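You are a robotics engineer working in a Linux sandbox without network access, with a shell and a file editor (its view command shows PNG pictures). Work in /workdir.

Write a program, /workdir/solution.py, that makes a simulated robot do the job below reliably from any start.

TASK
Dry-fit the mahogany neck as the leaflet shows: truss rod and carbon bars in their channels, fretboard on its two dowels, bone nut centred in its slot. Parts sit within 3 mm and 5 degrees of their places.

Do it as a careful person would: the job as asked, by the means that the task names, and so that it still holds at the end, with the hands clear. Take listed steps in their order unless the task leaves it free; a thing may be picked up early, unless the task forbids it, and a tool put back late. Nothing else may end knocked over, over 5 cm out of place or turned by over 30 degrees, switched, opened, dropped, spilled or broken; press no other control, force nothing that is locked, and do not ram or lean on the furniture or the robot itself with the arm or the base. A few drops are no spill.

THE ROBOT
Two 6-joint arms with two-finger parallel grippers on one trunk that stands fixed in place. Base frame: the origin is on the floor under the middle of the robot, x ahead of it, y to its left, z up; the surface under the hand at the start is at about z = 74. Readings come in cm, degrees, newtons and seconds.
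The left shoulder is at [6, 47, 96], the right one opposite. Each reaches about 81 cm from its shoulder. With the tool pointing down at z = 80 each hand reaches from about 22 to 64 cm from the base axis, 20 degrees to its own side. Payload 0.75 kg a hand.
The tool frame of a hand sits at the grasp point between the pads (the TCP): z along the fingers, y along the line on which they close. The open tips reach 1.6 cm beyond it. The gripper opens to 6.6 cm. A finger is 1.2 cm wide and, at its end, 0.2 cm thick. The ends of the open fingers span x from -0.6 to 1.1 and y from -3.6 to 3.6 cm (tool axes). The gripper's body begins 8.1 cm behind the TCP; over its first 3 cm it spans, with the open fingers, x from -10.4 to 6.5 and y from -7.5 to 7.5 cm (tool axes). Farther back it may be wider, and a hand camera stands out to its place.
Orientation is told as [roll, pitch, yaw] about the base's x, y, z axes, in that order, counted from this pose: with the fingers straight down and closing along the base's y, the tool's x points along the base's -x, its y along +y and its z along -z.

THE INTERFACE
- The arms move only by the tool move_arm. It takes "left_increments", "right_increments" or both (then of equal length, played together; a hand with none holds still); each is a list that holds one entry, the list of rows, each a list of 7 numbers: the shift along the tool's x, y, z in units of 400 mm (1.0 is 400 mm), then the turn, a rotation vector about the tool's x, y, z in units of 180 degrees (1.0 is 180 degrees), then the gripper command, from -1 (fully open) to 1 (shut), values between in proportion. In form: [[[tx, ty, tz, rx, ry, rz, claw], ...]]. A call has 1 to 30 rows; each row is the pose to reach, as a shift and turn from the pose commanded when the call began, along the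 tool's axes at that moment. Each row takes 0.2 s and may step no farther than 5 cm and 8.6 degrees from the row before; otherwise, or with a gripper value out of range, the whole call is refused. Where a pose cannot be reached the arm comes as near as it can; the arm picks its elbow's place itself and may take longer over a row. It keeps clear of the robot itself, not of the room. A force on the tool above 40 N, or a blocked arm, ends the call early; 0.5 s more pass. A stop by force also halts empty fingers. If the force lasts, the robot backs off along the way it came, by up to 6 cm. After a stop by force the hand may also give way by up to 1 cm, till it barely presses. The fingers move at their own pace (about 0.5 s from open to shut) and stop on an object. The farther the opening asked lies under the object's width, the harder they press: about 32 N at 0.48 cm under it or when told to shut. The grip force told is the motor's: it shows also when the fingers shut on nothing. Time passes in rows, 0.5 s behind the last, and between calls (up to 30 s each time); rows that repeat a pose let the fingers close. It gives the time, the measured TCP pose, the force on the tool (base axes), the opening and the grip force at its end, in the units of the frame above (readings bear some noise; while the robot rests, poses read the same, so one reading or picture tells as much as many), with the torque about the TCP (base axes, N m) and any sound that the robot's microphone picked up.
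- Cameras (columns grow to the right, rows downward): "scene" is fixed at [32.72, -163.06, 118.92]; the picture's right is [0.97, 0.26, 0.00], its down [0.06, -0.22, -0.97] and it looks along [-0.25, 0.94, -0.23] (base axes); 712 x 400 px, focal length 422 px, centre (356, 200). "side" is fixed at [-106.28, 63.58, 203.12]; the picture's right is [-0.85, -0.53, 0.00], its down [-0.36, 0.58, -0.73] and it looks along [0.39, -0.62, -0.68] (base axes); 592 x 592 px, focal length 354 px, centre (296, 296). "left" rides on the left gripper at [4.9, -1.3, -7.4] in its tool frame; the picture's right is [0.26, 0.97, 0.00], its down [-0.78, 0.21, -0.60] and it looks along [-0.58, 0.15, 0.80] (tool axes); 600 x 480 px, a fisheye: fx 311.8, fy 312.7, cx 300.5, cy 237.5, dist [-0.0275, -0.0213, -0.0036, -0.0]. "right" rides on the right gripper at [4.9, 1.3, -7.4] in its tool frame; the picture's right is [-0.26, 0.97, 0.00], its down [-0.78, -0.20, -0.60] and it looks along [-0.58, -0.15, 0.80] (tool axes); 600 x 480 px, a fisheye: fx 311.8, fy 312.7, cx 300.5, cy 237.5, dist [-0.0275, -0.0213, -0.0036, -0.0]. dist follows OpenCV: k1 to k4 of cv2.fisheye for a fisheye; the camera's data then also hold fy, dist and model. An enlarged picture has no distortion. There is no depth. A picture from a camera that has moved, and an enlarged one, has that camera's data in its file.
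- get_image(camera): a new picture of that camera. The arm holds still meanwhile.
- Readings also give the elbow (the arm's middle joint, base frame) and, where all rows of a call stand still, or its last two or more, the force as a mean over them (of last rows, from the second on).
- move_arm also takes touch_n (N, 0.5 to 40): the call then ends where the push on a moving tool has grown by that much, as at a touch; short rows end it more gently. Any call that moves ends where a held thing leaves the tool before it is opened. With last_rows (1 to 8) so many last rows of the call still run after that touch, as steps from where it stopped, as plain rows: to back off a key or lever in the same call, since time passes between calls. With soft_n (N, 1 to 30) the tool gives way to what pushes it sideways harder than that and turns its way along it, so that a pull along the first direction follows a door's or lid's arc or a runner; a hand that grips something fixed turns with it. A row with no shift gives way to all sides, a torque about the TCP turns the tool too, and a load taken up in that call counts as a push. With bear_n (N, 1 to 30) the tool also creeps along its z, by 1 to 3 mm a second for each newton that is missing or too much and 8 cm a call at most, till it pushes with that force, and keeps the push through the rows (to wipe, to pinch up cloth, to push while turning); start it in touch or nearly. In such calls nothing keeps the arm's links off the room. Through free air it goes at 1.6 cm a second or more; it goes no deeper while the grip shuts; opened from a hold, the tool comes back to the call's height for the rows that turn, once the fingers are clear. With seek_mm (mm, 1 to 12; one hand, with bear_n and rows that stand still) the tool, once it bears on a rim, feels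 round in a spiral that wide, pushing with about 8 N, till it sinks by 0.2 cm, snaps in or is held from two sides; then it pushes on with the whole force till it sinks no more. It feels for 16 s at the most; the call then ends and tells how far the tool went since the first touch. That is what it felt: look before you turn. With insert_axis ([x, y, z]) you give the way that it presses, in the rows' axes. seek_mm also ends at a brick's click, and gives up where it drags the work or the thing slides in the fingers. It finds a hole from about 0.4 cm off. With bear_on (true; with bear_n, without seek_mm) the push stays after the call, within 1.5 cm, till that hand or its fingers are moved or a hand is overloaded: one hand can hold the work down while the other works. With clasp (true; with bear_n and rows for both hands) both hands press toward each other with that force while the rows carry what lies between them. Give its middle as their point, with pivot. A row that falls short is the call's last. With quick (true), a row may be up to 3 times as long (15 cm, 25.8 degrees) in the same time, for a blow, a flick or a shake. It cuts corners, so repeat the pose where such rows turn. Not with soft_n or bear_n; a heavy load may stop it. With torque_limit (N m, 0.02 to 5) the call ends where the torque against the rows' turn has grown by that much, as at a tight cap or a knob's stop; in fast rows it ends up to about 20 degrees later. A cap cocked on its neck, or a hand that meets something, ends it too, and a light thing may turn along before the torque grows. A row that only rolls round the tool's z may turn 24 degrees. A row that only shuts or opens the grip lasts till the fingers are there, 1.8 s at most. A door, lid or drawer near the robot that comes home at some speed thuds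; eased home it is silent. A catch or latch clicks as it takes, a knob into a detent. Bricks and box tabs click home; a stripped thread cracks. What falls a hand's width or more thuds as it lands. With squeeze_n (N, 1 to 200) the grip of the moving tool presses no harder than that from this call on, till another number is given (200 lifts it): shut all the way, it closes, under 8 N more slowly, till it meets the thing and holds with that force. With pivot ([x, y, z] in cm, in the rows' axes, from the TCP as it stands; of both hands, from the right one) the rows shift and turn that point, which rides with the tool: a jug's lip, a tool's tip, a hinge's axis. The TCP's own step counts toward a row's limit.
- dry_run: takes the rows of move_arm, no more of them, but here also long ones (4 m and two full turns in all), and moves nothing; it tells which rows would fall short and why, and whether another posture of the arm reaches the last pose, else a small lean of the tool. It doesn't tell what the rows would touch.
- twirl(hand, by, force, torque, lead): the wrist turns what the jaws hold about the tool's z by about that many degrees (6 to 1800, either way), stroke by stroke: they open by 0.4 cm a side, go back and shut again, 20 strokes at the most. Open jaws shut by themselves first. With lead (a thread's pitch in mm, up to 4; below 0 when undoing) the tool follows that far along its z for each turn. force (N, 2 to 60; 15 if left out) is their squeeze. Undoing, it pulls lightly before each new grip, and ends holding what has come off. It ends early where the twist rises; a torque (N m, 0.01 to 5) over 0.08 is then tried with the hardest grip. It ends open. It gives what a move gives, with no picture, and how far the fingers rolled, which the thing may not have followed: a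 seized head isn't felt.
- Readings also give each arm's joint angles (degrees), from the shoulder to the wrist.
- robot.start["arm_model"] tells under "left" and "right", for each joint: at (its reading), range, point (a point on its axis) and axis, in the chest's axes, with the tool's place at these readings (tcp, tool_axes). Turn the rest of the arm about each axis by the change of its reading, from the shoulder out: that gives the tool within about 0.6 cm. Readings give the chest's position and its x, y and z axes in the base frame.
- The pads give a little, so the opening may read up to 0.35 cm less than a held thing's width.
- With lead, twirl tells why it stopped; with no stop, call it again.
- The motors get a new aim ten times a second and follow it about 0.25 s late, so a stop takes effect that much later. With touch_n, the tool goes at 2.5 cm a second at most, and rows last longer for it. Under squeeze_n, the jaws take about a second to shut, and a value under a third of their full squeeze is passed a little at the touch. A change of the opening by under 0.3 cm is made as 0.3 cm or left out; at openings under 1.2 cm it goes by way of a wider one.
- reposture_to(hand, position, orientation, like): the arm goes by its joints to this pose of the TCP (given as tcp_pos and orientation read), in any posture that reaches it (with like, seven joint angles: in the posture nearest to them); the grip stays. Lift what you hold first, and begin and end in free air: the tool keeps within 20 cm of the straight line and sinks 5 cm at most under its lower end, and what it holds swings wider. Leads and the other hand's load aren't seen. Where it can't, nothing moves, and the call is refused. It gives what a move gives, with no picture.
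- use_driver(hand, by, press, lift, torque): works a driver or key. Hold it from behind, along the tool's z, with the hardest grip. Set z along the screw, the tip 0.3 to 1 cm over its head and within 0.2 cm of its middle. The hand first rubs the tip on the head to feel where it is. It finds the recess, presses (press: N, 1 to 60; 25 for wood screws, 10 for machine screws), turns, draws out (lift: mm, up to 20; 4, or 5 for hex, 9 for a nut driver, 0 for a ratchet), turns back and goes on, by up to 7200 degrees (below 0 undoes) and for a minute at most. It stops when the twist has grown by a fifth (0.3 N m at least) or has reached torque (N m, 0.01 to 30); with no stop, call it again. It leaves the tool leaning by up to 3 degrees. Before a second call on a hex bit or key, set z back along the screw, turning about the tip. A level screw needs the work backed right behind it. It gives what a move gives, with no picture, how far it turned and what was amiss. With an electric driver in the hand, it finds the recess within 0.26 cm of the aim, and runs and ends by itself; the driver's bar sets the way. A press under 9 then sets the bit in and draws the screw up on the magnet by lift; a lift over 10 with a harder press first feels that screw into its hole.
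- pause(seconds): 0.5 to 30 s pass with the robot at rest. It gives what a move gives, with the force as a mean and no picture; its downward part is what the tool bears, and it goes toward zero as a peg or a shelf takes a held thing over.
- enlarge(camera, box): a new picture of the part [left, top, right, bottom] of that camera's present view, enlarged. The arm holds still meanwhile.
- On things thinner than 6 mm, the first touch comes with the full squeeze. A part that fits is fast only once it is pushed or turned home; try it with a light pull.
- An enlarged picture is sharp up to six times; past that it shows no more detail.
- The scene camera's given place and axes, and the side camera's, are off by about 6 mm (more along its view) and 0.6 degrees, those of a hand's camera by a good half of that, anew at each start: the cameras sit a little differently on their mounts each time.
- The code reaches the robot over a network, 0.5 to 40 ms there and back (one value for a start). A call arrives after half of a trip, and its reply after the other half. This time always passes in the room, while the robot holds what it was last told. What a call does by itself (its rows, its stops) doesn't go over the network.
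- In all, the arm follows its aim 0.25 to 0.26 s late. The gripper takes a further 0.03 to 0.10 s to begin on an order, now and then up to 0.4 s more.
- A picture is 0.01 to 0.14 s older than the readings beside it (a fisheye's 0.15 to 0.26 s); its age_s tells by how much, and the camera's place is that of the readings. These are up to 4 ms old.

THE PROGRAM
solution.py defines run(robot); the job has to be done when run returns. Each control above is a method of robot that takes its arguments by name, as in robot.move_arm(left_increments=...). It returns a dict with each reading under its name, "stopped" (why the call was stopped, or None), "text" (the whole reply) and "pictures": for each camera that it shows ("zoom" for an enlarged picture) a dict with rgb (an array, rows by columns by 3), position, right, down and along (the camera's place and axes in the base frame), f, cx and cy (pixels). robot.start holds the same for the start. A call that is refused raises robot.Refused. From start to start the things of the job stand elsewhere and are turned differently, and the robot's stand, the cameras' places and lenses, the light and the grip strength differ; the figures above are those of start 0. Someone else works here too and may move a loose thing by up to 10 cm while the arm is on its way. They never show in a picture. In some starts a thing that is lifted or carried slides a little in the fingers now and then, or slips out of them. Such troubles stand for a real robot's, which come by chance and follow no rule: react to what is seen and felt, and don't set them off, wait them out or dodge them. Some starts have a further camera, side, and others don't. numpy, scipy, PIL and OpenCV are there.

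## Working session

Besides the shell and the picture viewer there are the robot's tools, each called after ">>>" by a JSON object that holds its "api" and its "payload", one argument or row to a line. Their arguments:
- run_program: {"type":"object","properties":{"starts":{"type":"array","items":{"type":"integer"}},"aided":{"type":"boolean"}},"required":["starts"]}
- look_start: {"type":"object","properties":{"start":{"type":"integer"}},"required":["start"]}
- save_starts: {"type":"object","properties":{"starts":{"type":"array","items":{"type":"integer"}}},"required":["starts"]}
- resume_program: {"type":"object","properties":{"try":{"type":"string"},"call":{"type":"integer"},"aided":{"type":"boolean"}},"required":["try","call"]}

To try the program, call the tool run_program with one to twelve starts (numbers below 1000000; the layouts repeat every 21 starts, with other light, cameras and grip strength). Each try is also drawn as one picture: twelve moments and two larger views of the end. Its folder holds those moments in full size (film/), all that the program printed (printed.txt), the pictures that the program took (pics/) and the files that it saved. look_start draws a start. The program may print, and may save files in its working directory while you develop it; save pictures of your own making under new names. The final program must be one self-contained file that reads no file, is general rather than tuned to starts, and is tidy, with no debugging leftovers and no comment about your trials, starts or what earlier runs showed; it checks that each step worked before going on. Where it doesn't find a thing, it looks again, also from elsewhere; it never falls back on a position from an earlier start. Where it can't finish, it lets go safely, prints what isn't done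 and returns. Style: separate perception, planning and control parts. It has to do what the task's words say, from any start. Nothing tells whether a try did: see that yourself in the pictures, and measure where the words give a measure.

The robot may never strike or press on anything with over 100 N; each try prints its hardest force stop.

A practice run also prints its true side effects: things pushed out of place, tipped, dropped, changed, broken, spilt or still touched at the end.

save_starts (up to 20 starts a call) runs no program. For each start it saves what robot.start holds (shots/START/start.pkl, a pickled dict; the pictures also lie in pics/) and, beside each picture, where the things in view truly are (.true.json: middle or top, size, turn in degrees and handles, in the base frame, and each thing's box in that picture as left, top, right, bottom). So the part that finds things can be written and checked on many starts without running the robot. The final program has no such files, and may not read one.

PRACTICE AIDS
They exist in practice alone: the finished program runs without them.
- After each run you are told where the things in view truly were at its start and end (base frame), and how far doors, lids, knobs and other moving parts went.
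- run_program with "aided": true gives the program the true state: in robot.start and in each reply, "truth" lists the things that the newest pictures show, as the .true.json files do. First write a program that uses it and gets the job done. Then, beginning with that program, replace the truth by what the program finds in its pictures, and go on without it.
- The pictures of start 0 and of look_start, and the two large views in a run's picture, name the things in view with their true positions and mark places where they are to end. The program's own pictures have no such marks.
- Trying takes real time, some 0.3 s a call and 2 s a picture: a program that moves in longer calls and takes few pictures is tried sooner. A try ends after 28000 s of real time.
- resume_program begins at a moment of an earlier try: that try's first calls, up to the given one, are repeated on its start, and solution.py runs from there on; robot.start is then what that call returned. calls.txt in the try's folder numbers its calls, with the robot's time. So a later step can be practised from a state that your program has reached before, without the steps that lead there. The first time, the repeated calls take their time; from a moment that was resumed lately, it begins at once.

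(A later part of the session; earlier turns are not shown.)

```bash
cd /workdir; cat src/60_control.py src/70_workshop.py
```

```text
# ======================================================================================================
# Control: moves a hand in spite of its soft, sticky joints, and takes its pictures
# ======================================================================================================
class Hand:
    """One arm with its gripper and camera."""
    PLAY = np.array([0.22, 0.75, 0.4, 0.2, 0.12, 0.25]) * DEG

    def __init__(self, robot, side):
        start = robot.start
        self.robot, self.side = robot, side
        self.linkage = Linkage(start["arm_model"][side], np.array(start["chest position"]))
        self.calibration = Calibration(self.linkage, np.eye(4))
        self.read(start)
        self.command = self.linkage.forward(self.q)
        self.claw = -1.0
        self.bias = np.array([0, -0.55, 0.2, 0, -0.2, 0]) * DEG
        self.held, self.busy, self.partner, self.adrift = None, False, None, False
        self.told_mount = inverse(self.command) @ View(start["pictures"][side]).reported
        self.mount = self.told_mount

    def read(self, reply):
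        """Takes the joint angles from a reply, refined by its finer reading of the pose."""
        side = self.side
        q = np.array(reply[f"{side}_joint angles"])[JOINTS] * DEG * self.linkage.signs
        turned = Rotation.from_euler("xyz", reply[f"{side}_orientation"], degrees=True).as_matrix()
        told, tool = pose(reply[f"{side}_tcp_pos"], turned @ np.diag([-1.0, 1, -1])), self.linkage.forward(q)
        weights = 1 / spread(0.008, 0.04)
        slopes = np.vstack([self.linkage.jacobian(q) * weights[:, None], np.eye(6) * weights[-1]])
        misses = np.r_[twist_between(tool, told, origin(tool)) * weights, np.zeros(6)]
        self.q = q + np.linalg.lstsq(slopes, misses, rcond=None)[0]
        self.opening, self.squeeze = reply[f"{side}_grip_width"], reply[f"{side}_grasp_force"]

    @property
    def tool(self):
        return self.calibration.tool(self.q)

    def send(self, commands, claws=None, **options):
        """Plays commanded poses (base frame), with rows put in where a step would be too long."""
        rows, last = [], self.command
        for command, claw in zip(commands, [self.claw] * len(commands) if claws is None else claws):
            rows += [(step, claw) for step in between(last, command, 4.5, 8 * DEG)]
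            last = command
        for first in range(0, len(rows), 30):
            poses, grips = zip(*rows[first:first + 30])
            steps = inverse(self.command) @ np.array(poses)
            table = np.column_stack([origin(steps) / 40, rotvec(steps[:, :3, :3]) / np.pi, grips])
            reply = self.robot.move_arm(**{f"{self.side}_increments": [table.tolist()]}, **options)
            self.command, self.claw = poses[-1], grips[-1]
            self.read(reply)
            self.partner.read(reply)
            halt = reply["stopped"] or next((key for key in reply if "out of reach" in key), None)
            if halt or options:
                self.note("halt", self, reply)
                self.command, self.adrift = self.linkage.forward(self.q + self.bias), True
            if halt and not options:
                raise Trouble(f"the {self.side} arm stopped: {halt}")

    def follow(self, path, free=True):
        """Moves through joint readings, leading each joint by its sag and its friction."""
        commands, last, heading = [], self.q, np.zeros(6)
        for q in path:
            heading = np.clip(heading + (q - last) / (0.15 * DEG), -1, 1)
            commands.append(q + self.bias + heading * self.PLAY)
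            last = q
        self.send(self.linkage.forward(np.array(commands)))
        if free and self.adrift:
            self.command, self.adrift = self.linkage.forward(commands[-1] + self.q - path[-1]), False
        elif free:
            self.bias += np.clip(path[-1] - self.q, -DEG, DEG) * 0.7

    def glide(self, goal, step=1.5, pivot=None, free=True):
        """Moves the tool in a straight line."""
        self.follow(self.calibration.joints(between(self.tool, goal, step, 4 * DEG, pivot)), free)

    def rise(self, height, up=Z):
        """Draws the tool back in a straight line, slowly at first, as far as the arm can follow."""
        steps = np.minimum(np.cumsum(np.minimum(0.15 * 2.0 ** np.arange(16), 1.5)), height)
        path = self.calibration.joints(shifted(self.tool, np.outer(np.unique(steps), up)))
        self.follow(path, free=False)

    def nudge(self, shifts):
        """Plays plain shifts from the present command; unlike turns, they leave the wrist's joints at rest."""
        self.send(shifted(self.command, np.array(shifts) @ self.calibration.mounting()[:3, :3]))

    def settle(self, marks, targets, slack, up=Z, tries=14, first=1):
        """Lands again and again in the same way, correcting its aim, till points of the tool meet their targets."""
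        back = self.calibration.mounting()[:3, :3].T
        aside = back.T @ np.cross(Z, unit(origin(self.command) - self.linkage.shoulder))
        path = np.array([rise * up - off * aside for rise, off in
                         ((1.2, 0.1), (2.4, 0.6), (2.4, 0.6), (1.6, 0.3), (0.8, 0), (0.4, 0), (0.2, 0), (0, 0))])
        for attempt in range(tries + 1):
            tool = self.tool
            misses = (targets - carry(tool, marks)) / slack
            self.note("land", attempt, misses * slack)
            if attempt >= first and abs(misses).max() < 1 + 0.08 * attempt:
                return True
            if attempt == tries:
                return False
            slopes = point_slopes(carry(tool, marks) - origin(tool)) / np.ravel(slack)[:, None]
            damping = np.diag(spread(1.0, 0.25) ** -2)
            twist = np.linalg.solve(slopes.T @ slopes + damping, slopes.T @ misses.ravel())
            twist *= 1 if attempt < 2 or abs(misses).max() > 5 else 0.5
            aim = twisted(self.command, (twist.reshape(2, 3) @ back.T).ravel(), origin(self.command))
            self.send(shifted(aim, path @ back.T))

    def note(self, *what):
        pass

    def rest(self):
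        self.send([self.command] * 2)

    def grip(self, opening):
        claw = float(np.clip(1 - 2 * opening / FULL_OPENING, -1, 1))
        if claw != self.claw:
            self.send([self.command] * 4, [claw] * 4)

    def picture(self, box=None):
        """A view, placed by the calibration; with a box, an enlarged one."""
        reply = self.robot.enlarge(camera=self.side, box=box) if box else self.robot.get_image(camera=self.side)
        view = View(reply["pictures"]["zoom" if box else self.side])
        view.q = self.q = self.linkage.inverse(view.reported @ inverse(self.told_mount))
        view.fingers = [solid.at(inverse(self.mount)) for solid in finger_solids(self.opening)]
        view.place = self.calibration.tool(view.q) @ self.mount
        return view

    def zoom(self, wide, spot, radius):
        """Enlarges the part of the wide view that shows so many cm around a spot."""
        half = float(np.clip(radius * wide.focal / norm(spot - wide.eye), 50, 150))
        centre = np.clip(wide.pixels(spot), half, (wide.width - half, wide.height - half))
        return self.picture([*map(float, centre - half), *map(float, centre + half)])
# ======================================================================================================
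# The workshop: both hands, what is known of the bench, and how that knowledge is got
# ======================================================================================================
class Workshop:
    """The two hands and what is known of the things on the bench."""
    SURVEY = (((0, 24), (0, 0)), ((-17, 27), (-11, 6)), ((-16, 8), (-12, -4)), ((-13, 18), (10, 0)),
              ((-10, -4), (0, -3)), ((9, 4), (-2, -4)), ((10, 26), (0, 8)), ((10, 16), (-14, 0)))

    def __init__(self, robot):
        self.hands = [Hand(robot, "right"), Hand(robot, "left")]
        self.hands[0].partner, self.hands[1].partner = self.hands[::-1]
        self.parts = [Part(kind) for kind in KINDS for _ in kind.goals]
        self.leaflet = leaflet_solid(np.array([(15, -35, 0), (15, 35, 0)]))
        self.stands = {}
        self.surveys = 0

    def solids(self, *without):
        """All known bodies on the bench, but for the given parts or the neck."""
        things = [(NECK, pose())] * (NECK not in without) + list(self.stands.items())
        things += [(part.shape, part.place) for part in self.parts if part.place is not None and part not in without]
        return [self.leaflet, *HARDWARE_TRAY, *(solid for shape, place in things for solid in shape.solids_at(place))]

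    def park(self, hand):
        """Takes an empty hand up and back to its own side."""
        home, route = home_posture(hand), None
        if hand.calibration.tools and norm(hand.q - home) > 5 * DEG:
            hand.rise(max(0.1, 9 - origin(hand.tool)[2]))
            route = plan_route(hand, hand.calibration.tool(home), self.solids(), hand.partner)
        hand.follow(joint_steps(hand.q, home) if route is None else route)
        hand.grip(FULL_OPENING)

    def go(self, hand, *goals):
        """Moves a hand to the first of the tool poses that it can get to; if need be, free hands make way first."""
        for idle in (None, *(free for free in (hand.partner, hand) if not free.busy)):
            if idle:
                self.park(idle)
            routes = (plan_route(hand, goal, self.solids(hand.held), hand.partner) for goal in goals)
            route = next((route for route in routes if route is not None), None)
            if route is not None:
                return hand.follow(route)
        self.note("noway", hand, goals)
        raise Trouble(f"there is no way for the {hand.side} hand")

    def look(self, hand, spots=()):
        """Takes a wide picture and enlargements of (spot, radius), and finds the hand's true pose from the neck."""
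        other = hand.partner
        arm = gripper_solids(other.tool, other.opening)
        wide = hand.picture()
        wide.screens = arm
        views = [wide] + [hand.zoom(wide, np.array(spot, float), radius) for spot, radius in spots
                          if wide.shows(spot + np.array([0 * Z, X, -X, Y, -Y]) * radius / 3, 25).sum() > 1]
        for view in views:
            view.screens = [solid.grown(0.06) for solid in self.solids(NECK)] + arm
        tool, doubt = hand.calibration.tool(wide.q), hand.calibration.doubt(wide.q)
        error = np.sqrt(np.trace(doubt[:3, :3]) + np.trace(doubt[3:, 3:]) * wide.eye[2] ** 2)
        fit = fit_shape(views, NECK, pose(), 4 * doubt, narrowing(0.3), origin(tool))
        if error > 0.45 or fit.quality < 0.6:
            guess = search_neck(wide, pose(), 2 + min(2 * error, 4), np.arange(-4, 4.1, 1), (-3, 0, 3), 0.15)
            second = fit_shape(views, NECK, guess, 4 * doubt + np.diag(spread(0.5, 1) ** 2), narrowing(0.5), origin(tool))
            fit = max(fit, second, key=lambda fit: fit.quality)
        self.note("look", hand, views, fit, error)
        if fit.quality > 0.55 and fit.count > 120:
            covariance = np.linalg.inv(fit.information + np.diag(spread(3, 6) ** -2))
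            hand.calibration.learn(wide.q, inverse(fit.place) @ tool, covariance)
            for view in views:
                view.place = inverse(fit.place) @ view.place
        for view in views:
            view.screens = arm
        return views

    def note(self, *what):
        pass

    def calibrate_camera(self, hand):
        """Finds the camera's true place on the hand from the fingertips in its picture."""
        wide = hand.picture()
        tips = [hand.zoom(wide, point(hand.tool, (0.3, y, 1.0)), 1.7) for y in (-3.3, 3.3)]
        for view in tips:
            view.place, view.fingers = pose(), []
        shape = Shape([], fingertip_edges(hand.opening), fuzz=0.001)
        for shift in sorted(itertools.product(signed(1), signed(1), signed(0.7, 1.4, 2.1)), key=norm):
            guess = shifted(inverse(hand.told_mount), np.multiply(shift, (0.45, 0.45, 1)))
            fit = fit_shape(tips, shape, guess, spread((0.4, 0.4, 0.8), 0.4), narrowing(0.6), 0 * Z)
            if fit.support > 0.85:
                hand.mount = inverse(fit.place)
                self.note("mount", twist_between(hand.told_mount, hand.mount, origin(hand.mount)), shift, fit.support)
                return True
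        return False

    def sight_neck(self, hand, guesses, shift, closely):
        """Starts the hand's calibration afresh from a search for the neck; returns the fit."""
        wide, fits = hand.picture(), []
        for guess in guesses:
            guess = search_neck(wide, guess, shift, np.arange(-15, 15.1, 1.5), (-3, 0, 3), 0.3)
            guess = search_neck(wide, guess, 3, np.arange(-2, 2.1, 0.5), (-2, -1, 0, 1, 2), 0.15)
            fits.append(fit_shape([wide], NECK, guess, spread(1.5, 3), narrowing(0.6), wide.eye))
            if fits[-1].quality > 0.75:
                break
        fit = max(fits, key=lambda fit: fit.support + fit.quality)
        if closely:
            spots = [point(fit.place, (0, y, NECK_TOP)) for y in ((13, 26) if self.end_of(hand) > 0 else (-29, -22))]
            views = [wide] + [hand.zoom(wide, spot, 7) for spot in spots]
            fit = fit_shape(views, NECK, fit.place, spread(1.5, 3), narrowing(0.6), wide.eye)
        self.note("first", hand, [wide], fit)
        if fit.support > 0.55 and fit.count > 100:
            neck = inverse(hand.calibration.mounting()) @ fit.place
            seen = inverse(fit.place) @ hand.calibration.tool(wide.q)
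            level = pose((*origin(neck)[:2], 74), turn(np.arctan2(neck[1, 0], neck[0, 0]), Z))
            hand.calibration = Calibration(hand.linkage, inverse(level))
            hand.calibration.learn(wide.q, seen, np.diag(spread(0.2, 0.4) ** 2))
        return fit

    def find_neck(self, hand):
        """Ties the hand's camera to its fingertips, and the arm to the neck."""
        side = np.sign(hand.linkage.shoulder[1])
        for x, y, lean in ((40, 16, 14), (44, 24, 20), (36, 8, 6), (40, 32, 12), (46, 12, 22), (30, 20, 0)):
            hand.calibration = Calibration(hand.linkage, pose())
            tool = pose((x, side * y - 8, 98), turn(np.pi - lean * DEG, Y))
            hand.follow(joint_steps(hand.q, hand.linkage.inverse(tool)))
            hand.rest()
            if not self.calibrate_camera(hand):
                continue
            self.sight_neck(hand, [pose((53, -10, 74), turn(heading, Z)) for heading in (0, np.pi)], 24, False)
            if not hand.calibration.tools:
                continue
            self.view_from(hand, np.array([-2, 21 * self.end_of(hand) - 3, NECK_TOP]), 28 * Z)
            fit = self.sight_neck(hand, [pose()], 12, True)
            if fit.quality > 0.65 and fit.cross_count > 25:
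                return
        hand.calibration = Calibration(hand.linkage, pose())
        raise Trouble("the neck was not found")

    def end_of(self, hand):
        """+1 for the hand at the neck's head, -1 for the one at its heel."""
        return np.sign(hand.linkage.shoulder[1] * hand.calibration.base[1, 1])

    def view_from(self, hand, spot, offset):
        """Brings the hand's camera near to a place beside a spot, and turns it to the spot."""
        other = hand.partner
        options = viewpoints(hand, spot, self.solids(), other, [other.q])
        options.sort(key=lambda option: option[2] + norm(option[0] - spot - offset) / 3)
        hand.grip(FULL_OPENING)
        self.go(hand, *(tool for _, tool, _ in options[:5]))
        hand.rest()

    def survey(self):
        """Pictures of the whole bench, each place from several sides, and from other sides at each call."""
        views, swing = [], turn(self.surveys * 100 * DEG, Z)
        self.surveys += 1
        for hand in self.hands:
            self.park(hand.partner)
            if not hand.calibration.tools:
                self.find_neck(hand)
            mirror = (1, self.end_of(hand), 1)
            for place, offset in self.SURVEY:
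                spot = np.array([*place, 0.0]) * mirror
                self.view_from(hand, spot, swing @ (*offset, 27) * mirror)
                views += self.look(hand, [(spot + 6 * Y, 11), (spot - 6 * Y, 11)])
        return views

    def take_stock(self):
        """Finds the stands and every part that is not seated."""
        views = self.survey()
        loose = [part for part in self.parts if part.goal is None]
        for view in views:
            view.screens = NECK.solids[:3]
        chart = Chart(views)
        self.leaflet = chart.leaflet() or self.leaflet
        chart.erase(self.leaflet)
        for shape, yaws in ((BLOCK, np.arange(0, 90, 3)), (ROD_REST, np.arange(-90, 90, 2))):
            for score, place in chart.search(shape, [UPRIGHT], yaws, [0], 4, [])[:1]:
                if score > 0.55 and place[2, 3] + shape.corners[:, 2].min() < 0.35:
                    self.stands[shape] = fit_shape(near_views(views, shape, place), shape, place,
                                                   spread((0.5, 0.5, 0.2), (0.05, 0.05, 3)), narrowing(0.4)).place
        earlier = {part: part.place for part in loose}
        for part in loose:
            part.place = None
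        for kind in (BOARD_KIND, ROD_KIND, BAR_KIND, NUT_KIND, DOWEL_KIND):
            if kind is NUT_KIND:
                sticks = [carry(part.place, np.outer((-0.5, 0.5), part.shape.size * Y)) for part in self.parts
                          if part.kind in (ROD_KIND, BAR_KIND) and part.place is not None]
                for view in views:
                    view.screens = NECK.solids[:3]
                chart = Chart(views, sticks)
                chart.erase(self.leaflet)
            for part in (part for part in loose if part.kind is kind):
                part.place = self.identify(kind, chart, views, earlier[part])
                self.note("found", part)
                if kind is BOARD_KIND and BOARD_REST not in self.stands and part.place is not None:
                    self.stands[BOARD_REST] = pose(origin(part.place) * (1, 1, 0), levelled(part.place))

    def identify(self, kind, chart, views, earlier):
        """The pose of one more part of a kind, or None."""
        solids = self.solids()
        supports = solids + [box((-40, 40), (-50, 50), (0, 1.4))] * (kind is BOARD_KIND)
        found = chart.search(kind.shape, kind.attitudes, kind.yaws, kind.tilts, 12 if kind.long else 40, solids)
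        if kind is BOARD_KIND:
            found = chart.search(kind.shape, kind.attitudes, kind.yaws, kind.tilts, 4, supports) + found
        guesses = [place for score, place in found[:5] if score > 0.15] + [earlier] * (earlier is not None)
        candidates = []
        for guess in guesses:
            for view in views:
                view.screens = solids
            fit = fit_shape(near_views(views, kind.shape, guess), kind.shape, guess, kind.doubt, narrowing(0.4))
            others = self.solids(NECK)
            if clearance(origin(fit.place), others) > 0.1 and clearance(carry(fit.place, kind.shape.wires), others) > -0.25:
                candidates.append((fit.quality * min(1, fit.count / 30) + chart.scores(kind.shape.probes, fit.place), fit))
        for merit, fit in sorted(candidates, key=lambda entry: -entry[0])[:3]:
            self.note("candidate", kind, merit, fit)
            if not kind.long and merit > 0.5:
                fit = self.inspect(kind, fit.place)
            if fit.quality > 0.6 and merit > (0.9 if kind.long else 0.5):
                return fit.place
        return None

    def inspect(self, kind, place):
        """Fits a small part to close pictures from two sides."""
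        hand = min(self.hands, key=lambda hand: norm(point(hand.calibration.mounting(), hand.linkage.shoulder) - origin(place)))
        self.park(hand.partner)
        views = []
        for offset in ((-14, 0, 20), (0, 16 * self.end_of(hand), 19)):
            self.view_from(hand, origin(place), np.array(offset))
            views += self.look(hand, [(origin(place), 4)])
        for view in views:
            view.screens = self.solids()
        fit = fit_shape(views, kind.shape, place, 2 * kind.doubt, narrowing(0.7))
        self.note("inspect", hand, views, fit, kind)
        return fit if fit.count > 30 else Fit(place, fit.information)

    def measure(self, worker, part, marks, slack, doubt, pivot, others=()):
        """Fits a part to fresh pictures, the other hand's from two sides and the worker's own.

        It is sought where it is thought to be, at the other poses, and if held, where it may have slid to.
        """
        kind, observer, looks = part.kind, worker.partner, []
        spots = [(spot, 3.5) for spot in carry(part.place, marks[:2 if kind.long else 1])]
        observer.grip(FULL_OPENING)
        for tools in best_viewpoints(observer, worker, kind.shape, part.place, marks, slack, self.solids(part)):
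            with suppress(Trouble):
                self.go(observer, *tools)
                observer.rest()
                looks.append((worker.q, self.look(observer, spots)))
        views = self.look(worker, spots + [(point(worker.tool, TIP), 3.5)] * kind.long)
        for then, earlier in looks:
            creep = worker.tool @ inverse(worker.calibration.tool(then)) if worker.held is part else pose()
            for view in earlier:
                view.place = creep @ view.place
            views += earlier
        for view in views:
            view.screens = view.screens + self.solids(part)
        guess = worker.tool @ part.hold if worker.held is part else part.place
        fit = max((fit_shape(views, kind.shape, place, doubt, narrowing(0.5), pivot) for place in (guess, *others)),
                  key=lambda fit: fit.merit)
        for twist in kind.slips if worker.held is part and fit.quality < 0.7 else ():
            slid = worker.tool @ twisted(part.hold, twist, TIP)
            fit = max(fit, fit_shape(views, kind.shape, slid, doubt, narrowing(0.5), pivot), key=lambda fit: fit.merit)
            if fit.quality > 0.85:
                break
        self.note("measure", worker, views, fit, part)
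        if fit.quality < 0.5 or fit.count < 15:
            raise Trouble(f"the {kind.name} is not where it should be")
        part.place = fit.place
        if worker.held is part:
            part.hold = inverse(worker.tool) @ part.place
```

```bash
cd /workdir; cat src/50_planning.py src/40_calibration.py
```

```text
# ======================================================================================================
# Planning: postures, clearances, routes, viewpoints and grasps
# ======================================================================================================
FINGER_POINTS = np.vstack([FINGER[0].wires(0.3), FINGER[1].wires(1.2)])
PALM_POINTS = np.vstack([solid.wires(2.0) for solid in (*PALM, LENS_HOUSING)])


def strain(q):
    """How awkward postures are: about 0 if easy, infinite if out of range or near a singularity."""
    q = q / DEG
    margins = np.stack([100 - abs(q[..., 0]), 68.2 - q[..., 1], q[..., 1] + 40, q[..., 2] - 24, 155 - q[..., 2],
                        120 - abs(q[..., 3]), q[..., 4] - 16, 118 - q[..., 4], 165 - abs(q[..., 5])], axis=-1)
    return np.where(margins.min(axis=-1) > 0, np.exp(-np.maximum(margins, 0) / 6).sum(axis=-1), np.inf)


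def gripper_solids(tool, opening):
    return [solid.at(tool) for solid in (*finger_solids(opening), *PALM, LENS_HOUSING)]


def finger_points(opening):
    return np.vstack([carry(place, FINGER_POINTS) for place in finger_places(opening)])


def arm_balls(linkage, q):
    """Balls that enclose an arm: centres in the base frame, and radii."""
    tool, joints, _ = linkage.chain(q)
    links = [joints[..., a, :] * (1 - t) + joints[..., a + 1, :] * t for a in (1, 2) for t in (0.25, 0.5, 0.75, 1)]
    hand = carry(tool, [(0, 0, -15), (0, 4.5, -9.5), (0, -4.5, -9.5), (-7.5, 0, -12), (4, 0, -9), (0, 0, -3)])
    return np.concatenate([np.stack(links, axis=-2), hand], axis=-2), np.r_[[4.5] * 8, 5, 4.5, 4.5, 4, 3.5, 5.5]


def arm_gap(hand, q, other, other_q):
    (mine, radii), (theirs, _) = arm_balls(hand.linkage, q), arm_balls(other.linkage, other_q)
    return (norm(mine[..., None, :] - theirs) - radii[:, None] - radii).min(axis=(-1, -2))


def home_posture(hand):
    return hand.linkage.inverse(pose((26, 0.85 * hand.linkage.shoulder[1], 100), turn(np.pi, Y)))


def joint_steps(start, end):
    count = int(np.ceil(np.max(abs(end - start) / (np.array([3, 3, 4, 6, 6, 7]) * DEG)))) + 1
    return np.linspace(start, end, count + 1)[1:]


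def plan_route(hand, goal, solids, other):
    """Joint readings that lead up, across and down to a tool pose, as low as is safe; None if there are none."""
    start, joints = hand.tool, hand.calibration.joints
    body = np.vstack([finger_points(hand.opening)[::3], PALM_POINTS])
    if hand.held:
        body = np.vstack([body, carry(hand.held.hold, hand.held.shape.wires[::3])])
    slight = norm(twist_between(start, goal, origin(start))[3:]) < 50 * DEG
    for height in (0, 5.5, 7, 9, 12, 16):
        top, over = (shifted(end, Z * max(0, height - carry(end, body)[:, 2].min())) for end in (start, goal))
        if slight:
            across = joints(between(top, over, 3, 6 * DEG))
        else:
            across = joint_steps(joints(top), joints(over))
        if not np.isfinite(strain(across)).all():
            across = joint_steps(joints(top), joints(over))
        if clearance(carry(hand.calibration.tool(across), body), [BENCH, *solids]) < 1.8:
            continue
        path = np.vstack([joints(between(start, top, 1.2, DEG)), across, joints(between(over, goal, 1.2, DEG))])
        gaps = arm_gap(hand, path, other, other.q)
        if np.isfinite(strain(path[len(path) // 2:])).all() and gaps.min() > min(3.0, gaps[0] - 0.5):
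            return path
    return None


def sight_information(camera, shape, place, screens):
    """What a sharp picture of this camera would tell about a shape's pose, leaving aside its apparent size."""
    eye, edges = origin(camera), placed(shape.edges[shape.edges["spacing"] > 0.03 * min(shape.size.max(), 20)], place)
    facing = dot(edges["faces"], (edges["point"] - eye)[:, None]) < 0
    edges = edges[(facing[:, 0] != facing[:, 1]) & (unit(edges["point"] - eye) @ camera[:3, 2] > 0.75)]
    for solid in screens:
        edges = edges[~solid.hides(eye, edges["point"], -0.05)]
    sight = edges["point"] - eye
    across = np.cross(unit(sight), edges["tangent"])
    slopes = np.column_stack([across, np.cross(edges["point"] - origin(place), across), np.sign(dot(across, edges["inward"]))])
    slopes /= np.hypot(0.08, 0.004 * norm(sight))[:, None]
    full = slopes.T @ slopes
    return full[:6, :6] - np.outer(full[6, :6], full[6, :6]) / (full[6, 6] + shape.fuzz ** -2)


def viewpoints(hand, spot, solids, other, other_postures):
    """Safe tool poses that show a spot clear of the fingers: (eye, tool pose, effort) for each eye."""
    sights = np.array([turn(around * DEG, Z) @ turn(-up * DEG, Y) @ X
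                       for up in (28, 40, 54, 70, 84) for around in range(0, 360, 24 if up < 60 else 60)])
    eyes = np.vstack([spot + distance * sights for distance in (20, 27, 36, 47)])
    ahead = unit(spot - eyes)
    level = unit(np.cross(ahead, Z))
    upright = np.stack([np.cross(level, ahead), level, ahead], axis=-1)
    rotations = upright[:, None] @ turn(np.arange(8) * np.pi / 4, Z) @ turn(14 * DEG, Y)
    tools = pose(eyes[:, None] - rotations @ origin(hand.mount), rotations)
    q = hand.calibration.joints(tools, rounds=0)
    effort = 2 * strain(q) + 0.15 * norm(q - hand.q) + 0.3 * abs(q[..., 3])
    landmarks = carry(inverse(tools), [(0, y, NECK_TOP) for y in (-31, -26, -18, -8, 2, 10, 15, 22, 29)])
    shown = unit(landmarks - origin(hand.mount)) @ hand.mount[:3, 2] > 0.72
    for finger in finger_solids(FULL_OPENING):
        shown &= ~finger.hides(origin(hand.mount), landmarks, 0.2)
    effort += 0.25 * (~shown).sum(axis=-1)
    for other_q in other_postures:
        effort[arm_gap(hand, q, other, other_q) < 6] = np.inf
    body, found = np.vstack([finger_points(FULL_OPENING)[::12], PALM_POINTS[::3]]), []
    for eye, choices, efforts in zip(eyes, tools, effort):
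        tool = choices[efforts.argmin()]
        points = carry(tool, body)
        if efforts.min() < 5 and points[:, 2].min() > 9 and clearance(points, solids) > 2.9:
            found.append((eye, tool, efforts.min()))
    return found


def best_viewpoints(observer, worker, shape, place, marks, slack, solids):
    """Two rankings of tool poses, whose best together best make up for what the worker's camera cannot tell.

    The observer turns to the first of the marks, and all of them are to be found within their slack.
    """
    marks = carry(place, marks)
    screens = [solid for solid in solids if solid.distance(marks).min() < 10] + gripper_solids(worker.tool, worker.opening)
    known = 0.5 * sight_information(worker.tool @ worker.mount, shape, place, screens) + np.diag(spread(0.3, 4) ** -2)
    options = viewpoints(observer, marks[0], solids, worker, [worker.q])
    if not options:
        return []
    eyes, tools, efforts = map(np.array, zip(*options))
    gains = np.array([sight_information(tool @ observer.mount, shape, place, screens) for tool in tools])
    slopes = point_slopes(marks - origin(place)) / np.ravel(slack)[:, None]
    errors = np.einsum("ij,abji->ab", slopes.T @ slopes, np.linalg.inv(known + gains + gains[:, None]))
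    efforts += norm(eyes - marks[0]) / 15
    costs = 4 * np.log(errors) + efforts + efforts[:, None] + 1.5 * dot(*np.broadcast_arrays(
        unit(eyes - marks[0]), unit(eyes - marks[0])[:, None])) ** 2
    pair = sorted(np.unravel_index(costs.argmin(), costs.shape), key=lambda i: -norm(origin(tools[i] - observer.tool)))
    return [tools[np.argsort(costs[partner])[:5]] for partner in pair]


def open_width(width):
    return min(FULL_OPENING, width + 1.0)


def roomy_width(tool, width, solids):
    """An opening that keeps the fingers as far from a part as from what is around it."""
    wider = (min(FULL_OPENING, width + 2 * gap) for gap in (1.4, 1.1, 0.8))
    return next((opening for opening in wider if clearance(carry(tool, finger_points(opening)), solids) > (opening - width) / 3),
                open_width(width))


def way_out(tool):
    """The steepest way up along which the pads keep their distance from what lies between them."""
    return unit(Z - tool[2, 1] * tool[:3, 1])


def finger_room(tool, width, solids):
    """The fingers' least distance from the solids between gripping and letting go."""
    return clearance(carry(tool, np.vstack([finger_points(width), finger_points(open_width(width))])), [BENCH, *solids])


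def crowding(tool, width, solids, least):
    """A cost for gripping or letting go at a pose; infinite if the hand has no room there."""
    room, above = finger_room(tool, width, solids), shifted(tool, 2.4 * way_out(tool))
    if room < least or finger_room(above, width, solids) < 0.7 or clearance(carry(tool, PALM_POINTS), [BENCH, *solids]) < 1:
        return np.inf
    return 0.1 / (room + 0.1)


@dataclass
class Transfer:
    """A way to bring a part elsewhere: the hand, the grasp, and the part's equivalent poses that go with it."""
    cost: float = np.inf
    hand: object = None
    grasp: np.ndarray = None
    start: np.ndarray = None
    goal: np.ndarray = None


def plan_transfer(hands, kind, start, goal, solids, seat, limit=25.0):
    """The cheapest grasp that both takes a part from its start and sinks it far enough into its goal."""
    best, raised = Transfer(limit), max(seat - 0.1, 0.05) * Z
    for hand in hands:
        ends = []
        for place, lift in ((start, 0 * Z), (goal, raised)):
            places = place @ kind.symmetries
            tools = shifted(places @ kind.grasps["tool"][:, None], lift)
            costs = np.full(tools.shape[:2], np.inf)
            steep = tools[..., 2, 2] < -0.52
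            costs[steep] = strain(hand.calibration.joints(tools[steep], rounds=1)) + (1 + tools[steep][:, 2, 2])
            ends.append((places, tools, costs))
        bounds = kind.grasps["cost"] + ends[0][2].min(axis=1) + ends[1][2].min(axis=1)
        for index in np.argsort(bounds)[:250]:
            if bounds[index] >= best.cost:
                break
            grasp, chosen = kind.grasps[index], []
            total = grasp["cost"]
            for (places, tools, costs), least in zip(ends, (0.06, 0.02)):
                cheapest = np.inf, None
                for variant in np.argsort(costs[index]):
                    if total + costs[index, variant] < best.cost and costs[index, variant] < cheapest[0]:
                        cost = costs[index, variant] + crowding(tools[index, variant], grasp["width"], solids, least)
                        cheapest = min(cheapest, (cost, places[variant]), key=lambda entry: entry[0])
                total += cheapest[0]
                chosen.append(cheapest[1])
            if total < best.cost:
                best = Transfer(total, hand, grasp, *chosen)
    return best if best.hand else Transfer()


def release_height(tool, width, solids, most):
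    """How far above its pose at the goal the tool has to stop, so that the fingers touch nothing."""
    heights = np.arange(0, most + 0.3, 0.03)
    return next((height for height in heights if finger_room(shifted(tool, height * Z), width, solids) > 0.03), np.inf)


def plan_press(hands, spot, solids):
    """The hand and tool pose that best put the shut fingertips on a spot."""
    leans = [turn(heading * DEG, Z) @ POINTING_DOWN @ turn(pitch * DEG, Y)
             for heading in range(0, 360, 30) for pitch in signed(15, 30, 45)]
    corners = TIP - np.outer(np.sign(np.round(np.array(leans)[:, 2, 0], 3)), X) * np.ptp(TIP_X) / 2
    tools = pose(spot - dot(np.array(leans), corners[:, None]), np.array(leans))
    costs = np.array([strain(hand.calibration.joints(tools, rounds=1)) for hand in hands]) + 8 * (1 + tools[:, 2, 2])
    costs[:, [clearance(carry(tool, PALM_POINTS), solids) < 1 for tool in tools]] = np.inf
    if costs.min() == np.inf:
        raise Trouble("no hand can press there")
    hand, tool = np.unravel_index(costs.argmin(), costs.shape)
    return hands[hand], tools[tool]


def resting_places(part, rod_rest, solids):
    """Free places near the robot where a part can be put down, the likeliest first."""
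    shape = part.shape
    if part.kind.long:
        heading = np.sign(rod_rest[1, 1])
        rotation = turn((1 - heading) * np.pi / 2, Z)
        height = ROD_REST.size[2] + shape.size[2] / 2
        places = [rod_rest @ pose((x, y, height), rotation) for y in signed(4) for x in signed(2.5)]
    else:
        spots = sorted(itertools.product(range(-20, -7, 3), range(-28, 29, 4)), key=lambda spot: abs(spot[1] - 12))
        places = [pose((*spot, shape.size[2] / 2), turn(yaw * DEG, Z)) for spot in spots for yaw in (90, 45, 135)]
    least = 0.1 if part.kind.long else 2.5
    return (place for place in places if clearance(carry(shifted(place, 0.15 * Z), shape.wires), solids) > least)


def feeling(across, attempt):
    """Where to offer a part beside its seat, and the shifts that then take it in: straight down, or with a rub."""
    if attempt % 3 == 0:
        return 0 * Z, np.outer(np.arange(1, 8) * 0.1, -Z)
    across, shares = np.array(across, float), np.arange(1, 13) / 12
    down = np.outer(np.arange(1, 5) * 0.1, -Z)
    over = down[-1] + np.outer(shares, 0.8 * across - 0.3 * Z)
    return -0.15 * across, np.vstack([down, over, over[-1] - np.outer(shares[2::3], 0.55 * across + 0.1 * Z)])


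def zigzag(across, slide, depth):
    """Shifts that slide a part along and then rock it down."""
    shares = np.arange(1, 17) / 16
    rocking = np.outer(0.3 * np.sin(4 * np.pi * shares), across) - np.outer(shares, depth * Z)
    return np.vstack([np.outer(shares[3::4], slide), slide + rocking])
# ======================================================================================================
# Calibration: the arms' kinematics, and how the true pose of a hand follows from its readings
# ======================================================================================================
JOINTS = [0, 1, 3, 4, 5, 6]


class Linkage:
    """The ideal kinematics of an arm with a spherical wrist, in the base frame."""

    def __init__(self, model, chest):
        points, axes = np.array(model["point"])[JOINTS] + chest, np.array(model["axis"])[JOINTS]
        tool = frame(np.array(model["tcp"]) + chest, *model["tool_axes"])
        self.shoulder, self.crank = points[1], 0.0
        self.upper, self.fore, self.hand = norm(np.diff([*points[[1, 2, 4]], origin(tool)], axis=0))
        q = self.inverse(tool)
        self.signs = np.sign(dot(self.chain(q)[2], axes))
        self.crank = q[1] - self.signs[1] * model["at"][1] * DEG

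    def chain(self, q):
        """The tool's pose, and a point on and the direction of each joint's axis."""
        swing = turn(q[..., 0], Z)
        forearm = swing @ turn(q[..., 1] + q[..., 2], Y)
        rolled = forearm @ turn(q[..., 3], Z)
        tool = rolled @ turn(q[..., 4], Y) @ turn(q[..., 5], Z)
        elbow = self.shoulder + self.upper * (swing @ turn(q[..., 1] + self.crank, Y))[..., 2]
        wrist = elbow + self.fore * forearm[..., 2]
        points = np.broadcast_arrays(self.shoulder, self.shoulder, elbow, wrist, wrist, wrist)
        axes = swing[..., 2], swing[..., 1], swing[..., 1], forearm[..., 2], rolled[..., 1], tool[..., 2]
        return pose(wrist + self.hand * tool[..., 2], tool), np.stack(points, axis=-2), np.stack(axes, axis=-2)

    def forward(self, q):
        return self.chain(q)[0]

    def jacobian(self, q):
        tool, points, axes = self.chain(q)
        return np.hstack([np.cross(axes, origin(tool) - points), axes]).T

    def inverse(self, tool):
        """Joint angles with the elbow up and the wrist bent down; a pose too far away gets a straight elbow."""
        way = origin(tool) - self.hand * tool[..., :3, 2] - self.shoulder
        swing = np.arctan2(way[..., 1], way[..., 0])
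        cosine = (dot(way, way) - self.upper ** 2 - self.fore ** 2) / (2 * self.upper * self.fore)
        bend = np.arccos(np.clip(cosine, -1, 1))
        lean = np.arctan2(norm(way[..., :2]), way[..., 2])
        lean = lean - np.arctan2(self.fore * np.sin(bend), self.upper + self.fore * cosine.clip(-1, 1))
        rest = turn(-lean - bend, Y) @ turn(-swing, Z) @ tool[..., :3, :3]
        wrist = (np.arctan2(rest[..., 1, 2], rest[..., 0, 2]), np.arccos(rest[..., 2, 2].clip(-1, 1)),
                 np.arctan2(rest[..., 2, 1], -rest[..., 2, 0]))
        return np.stack([swing, lean - self.crank, bend + self.crank, *wrist], axis=-1)


class Calibration:
    """Maps joint readings to the true tool pose in the neck frame, and learns from every look at the neck.

    The model has a base pose, joint offsets, sag under gravity and a tool offset. What it leaves over is
    interpolated between looks from similar postures. Old looks count less, since the neck may get nudged.
    """
    PRIOR = np.r_[spread((8, 8, 0.7), (0.4, 0.4, 8)), spread(2.5 * DEG, 2.5), np.array([0.4, 0.4, 2, 2]) * DEG / 40,
                  spread(0.08, 0.15)]
    LOCAL = np.diag(spread(0.05, 0.1) ** 2)
    NOISE = np.diag(spread(0.012, 0.03) ** 2)
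    AGEING = np.diag(spread(0.012, 0.02) ** 2)

    def __init__(self, linkage, base):
        self.linkage, self.base = linkage, base
        self.values, self.covariance = np.zeros(len(self.PRIOR)), np.diag(self.PRIOR ** 2)
        self.postures, self.tools, self.errors, self.weights = np.zeros((0, 6)), [], [], np.zeros((0, 6))

    def mounting(self, values=None):
        values = self.values if values is None else values
        return twisted(self.base, values[:6], point(self.base, self.linkage.shoulder))

    def slack(self, q, values):
        tool, points, axes = self.linkage.chain(q)
        arms = np.cross(axes, point(tool, (0, 0, -10))[..., None, :] - points)[..., 2]
        return values[6:12] - arms * np.r_[0, values[12:16], 0]

    def modelled(self, q, values):
        tool = self.linkage.forward(q + self.slack(q, values))
        return self.mounting(values) @ tool @ twisted(np.eye(4), values[16:], np.zeros(3))

    def kinship(self, q):
        apart = (q[..., None, :] - self.postures) / (np.array([20, 20, 25, 35, 35, 60]) * DEG)
        return np.exp(-0.5 * dot(apart, apart))

    def tool(self, q):
        tool = self.modelled(q, self.values)
        return twisted(tool, self.kinship(q) @ self.weights @ self.LOCAL, origin(tool))

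    def joints(self, tool, rounds=4):
        """The readings at which the tool truly has these poses."""
        back = inverse(self.mounting())
        wanted = self.linkage.inverse(back @ tool)
        q = wanted - self.values[6:12]
        for _ in range(rounds):
            q = q + (wanted - self.linkage.inverse(back @ self.tool(q)) + np.pi) % (2 * np.pi) - np.pi
        return q

    def slopes(self, q):
        tool = self.modelled(q, self.values)
        return np.stack([twist_between(tool, self.modelled(q, self.values + step), origin(tool)) / step.sum()
                         for step in np.diag(self.PRIOR * 1e-3)], axis=-1)

    def doubt(self, q):
        """The covariance of the tool's pose, for twists about the TCP."""
        slopes = self.slopes(q)
        return slopes @ self.covariance @ slopes.T + 2 * self.LOCAL

    def learn(self, q, tool, covariance):
        self.postures = np.vstack([self.postures, q])
        self.tools.append(tool)
        self.errors = [error + self.AGEING for error in self.errors] + [covariance + self.NOISE]
        if len(self.tools) > 50:
            spare = np.triu(self.kinship(self.postures), 1).sum(axis=1).argmax()
            self.postures = np.delete(self.postures, spare, axis=0)
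            del self.tools[spare], self.errors[spare]
        trust = np.linalg.inv(np.kron(self.kinship(self.postures), self.LOCAL) + block_diag(*self.errors))
        for last in (False, False, False, True):
            modelled = self.modelled(self.postures, self.values)
            misses = twist_between(modelled, np.array(self.tools), origin(modelled)).ravel()
            if last:
                self.weights = (trust @ misses).reshape(-1, 6)
                return
            slopes = self.slopes(self.postures).reshape(len(misses), -1)
            self.covariance = np.linalg.inv(slopes.T @ trust @ slopes + np.diag(self.PRIOR ** -2))
            self.values = self.values + self.covariance @ (slopes.T @ trust @ misses - self.values / self.PRIOR ** 2)
```

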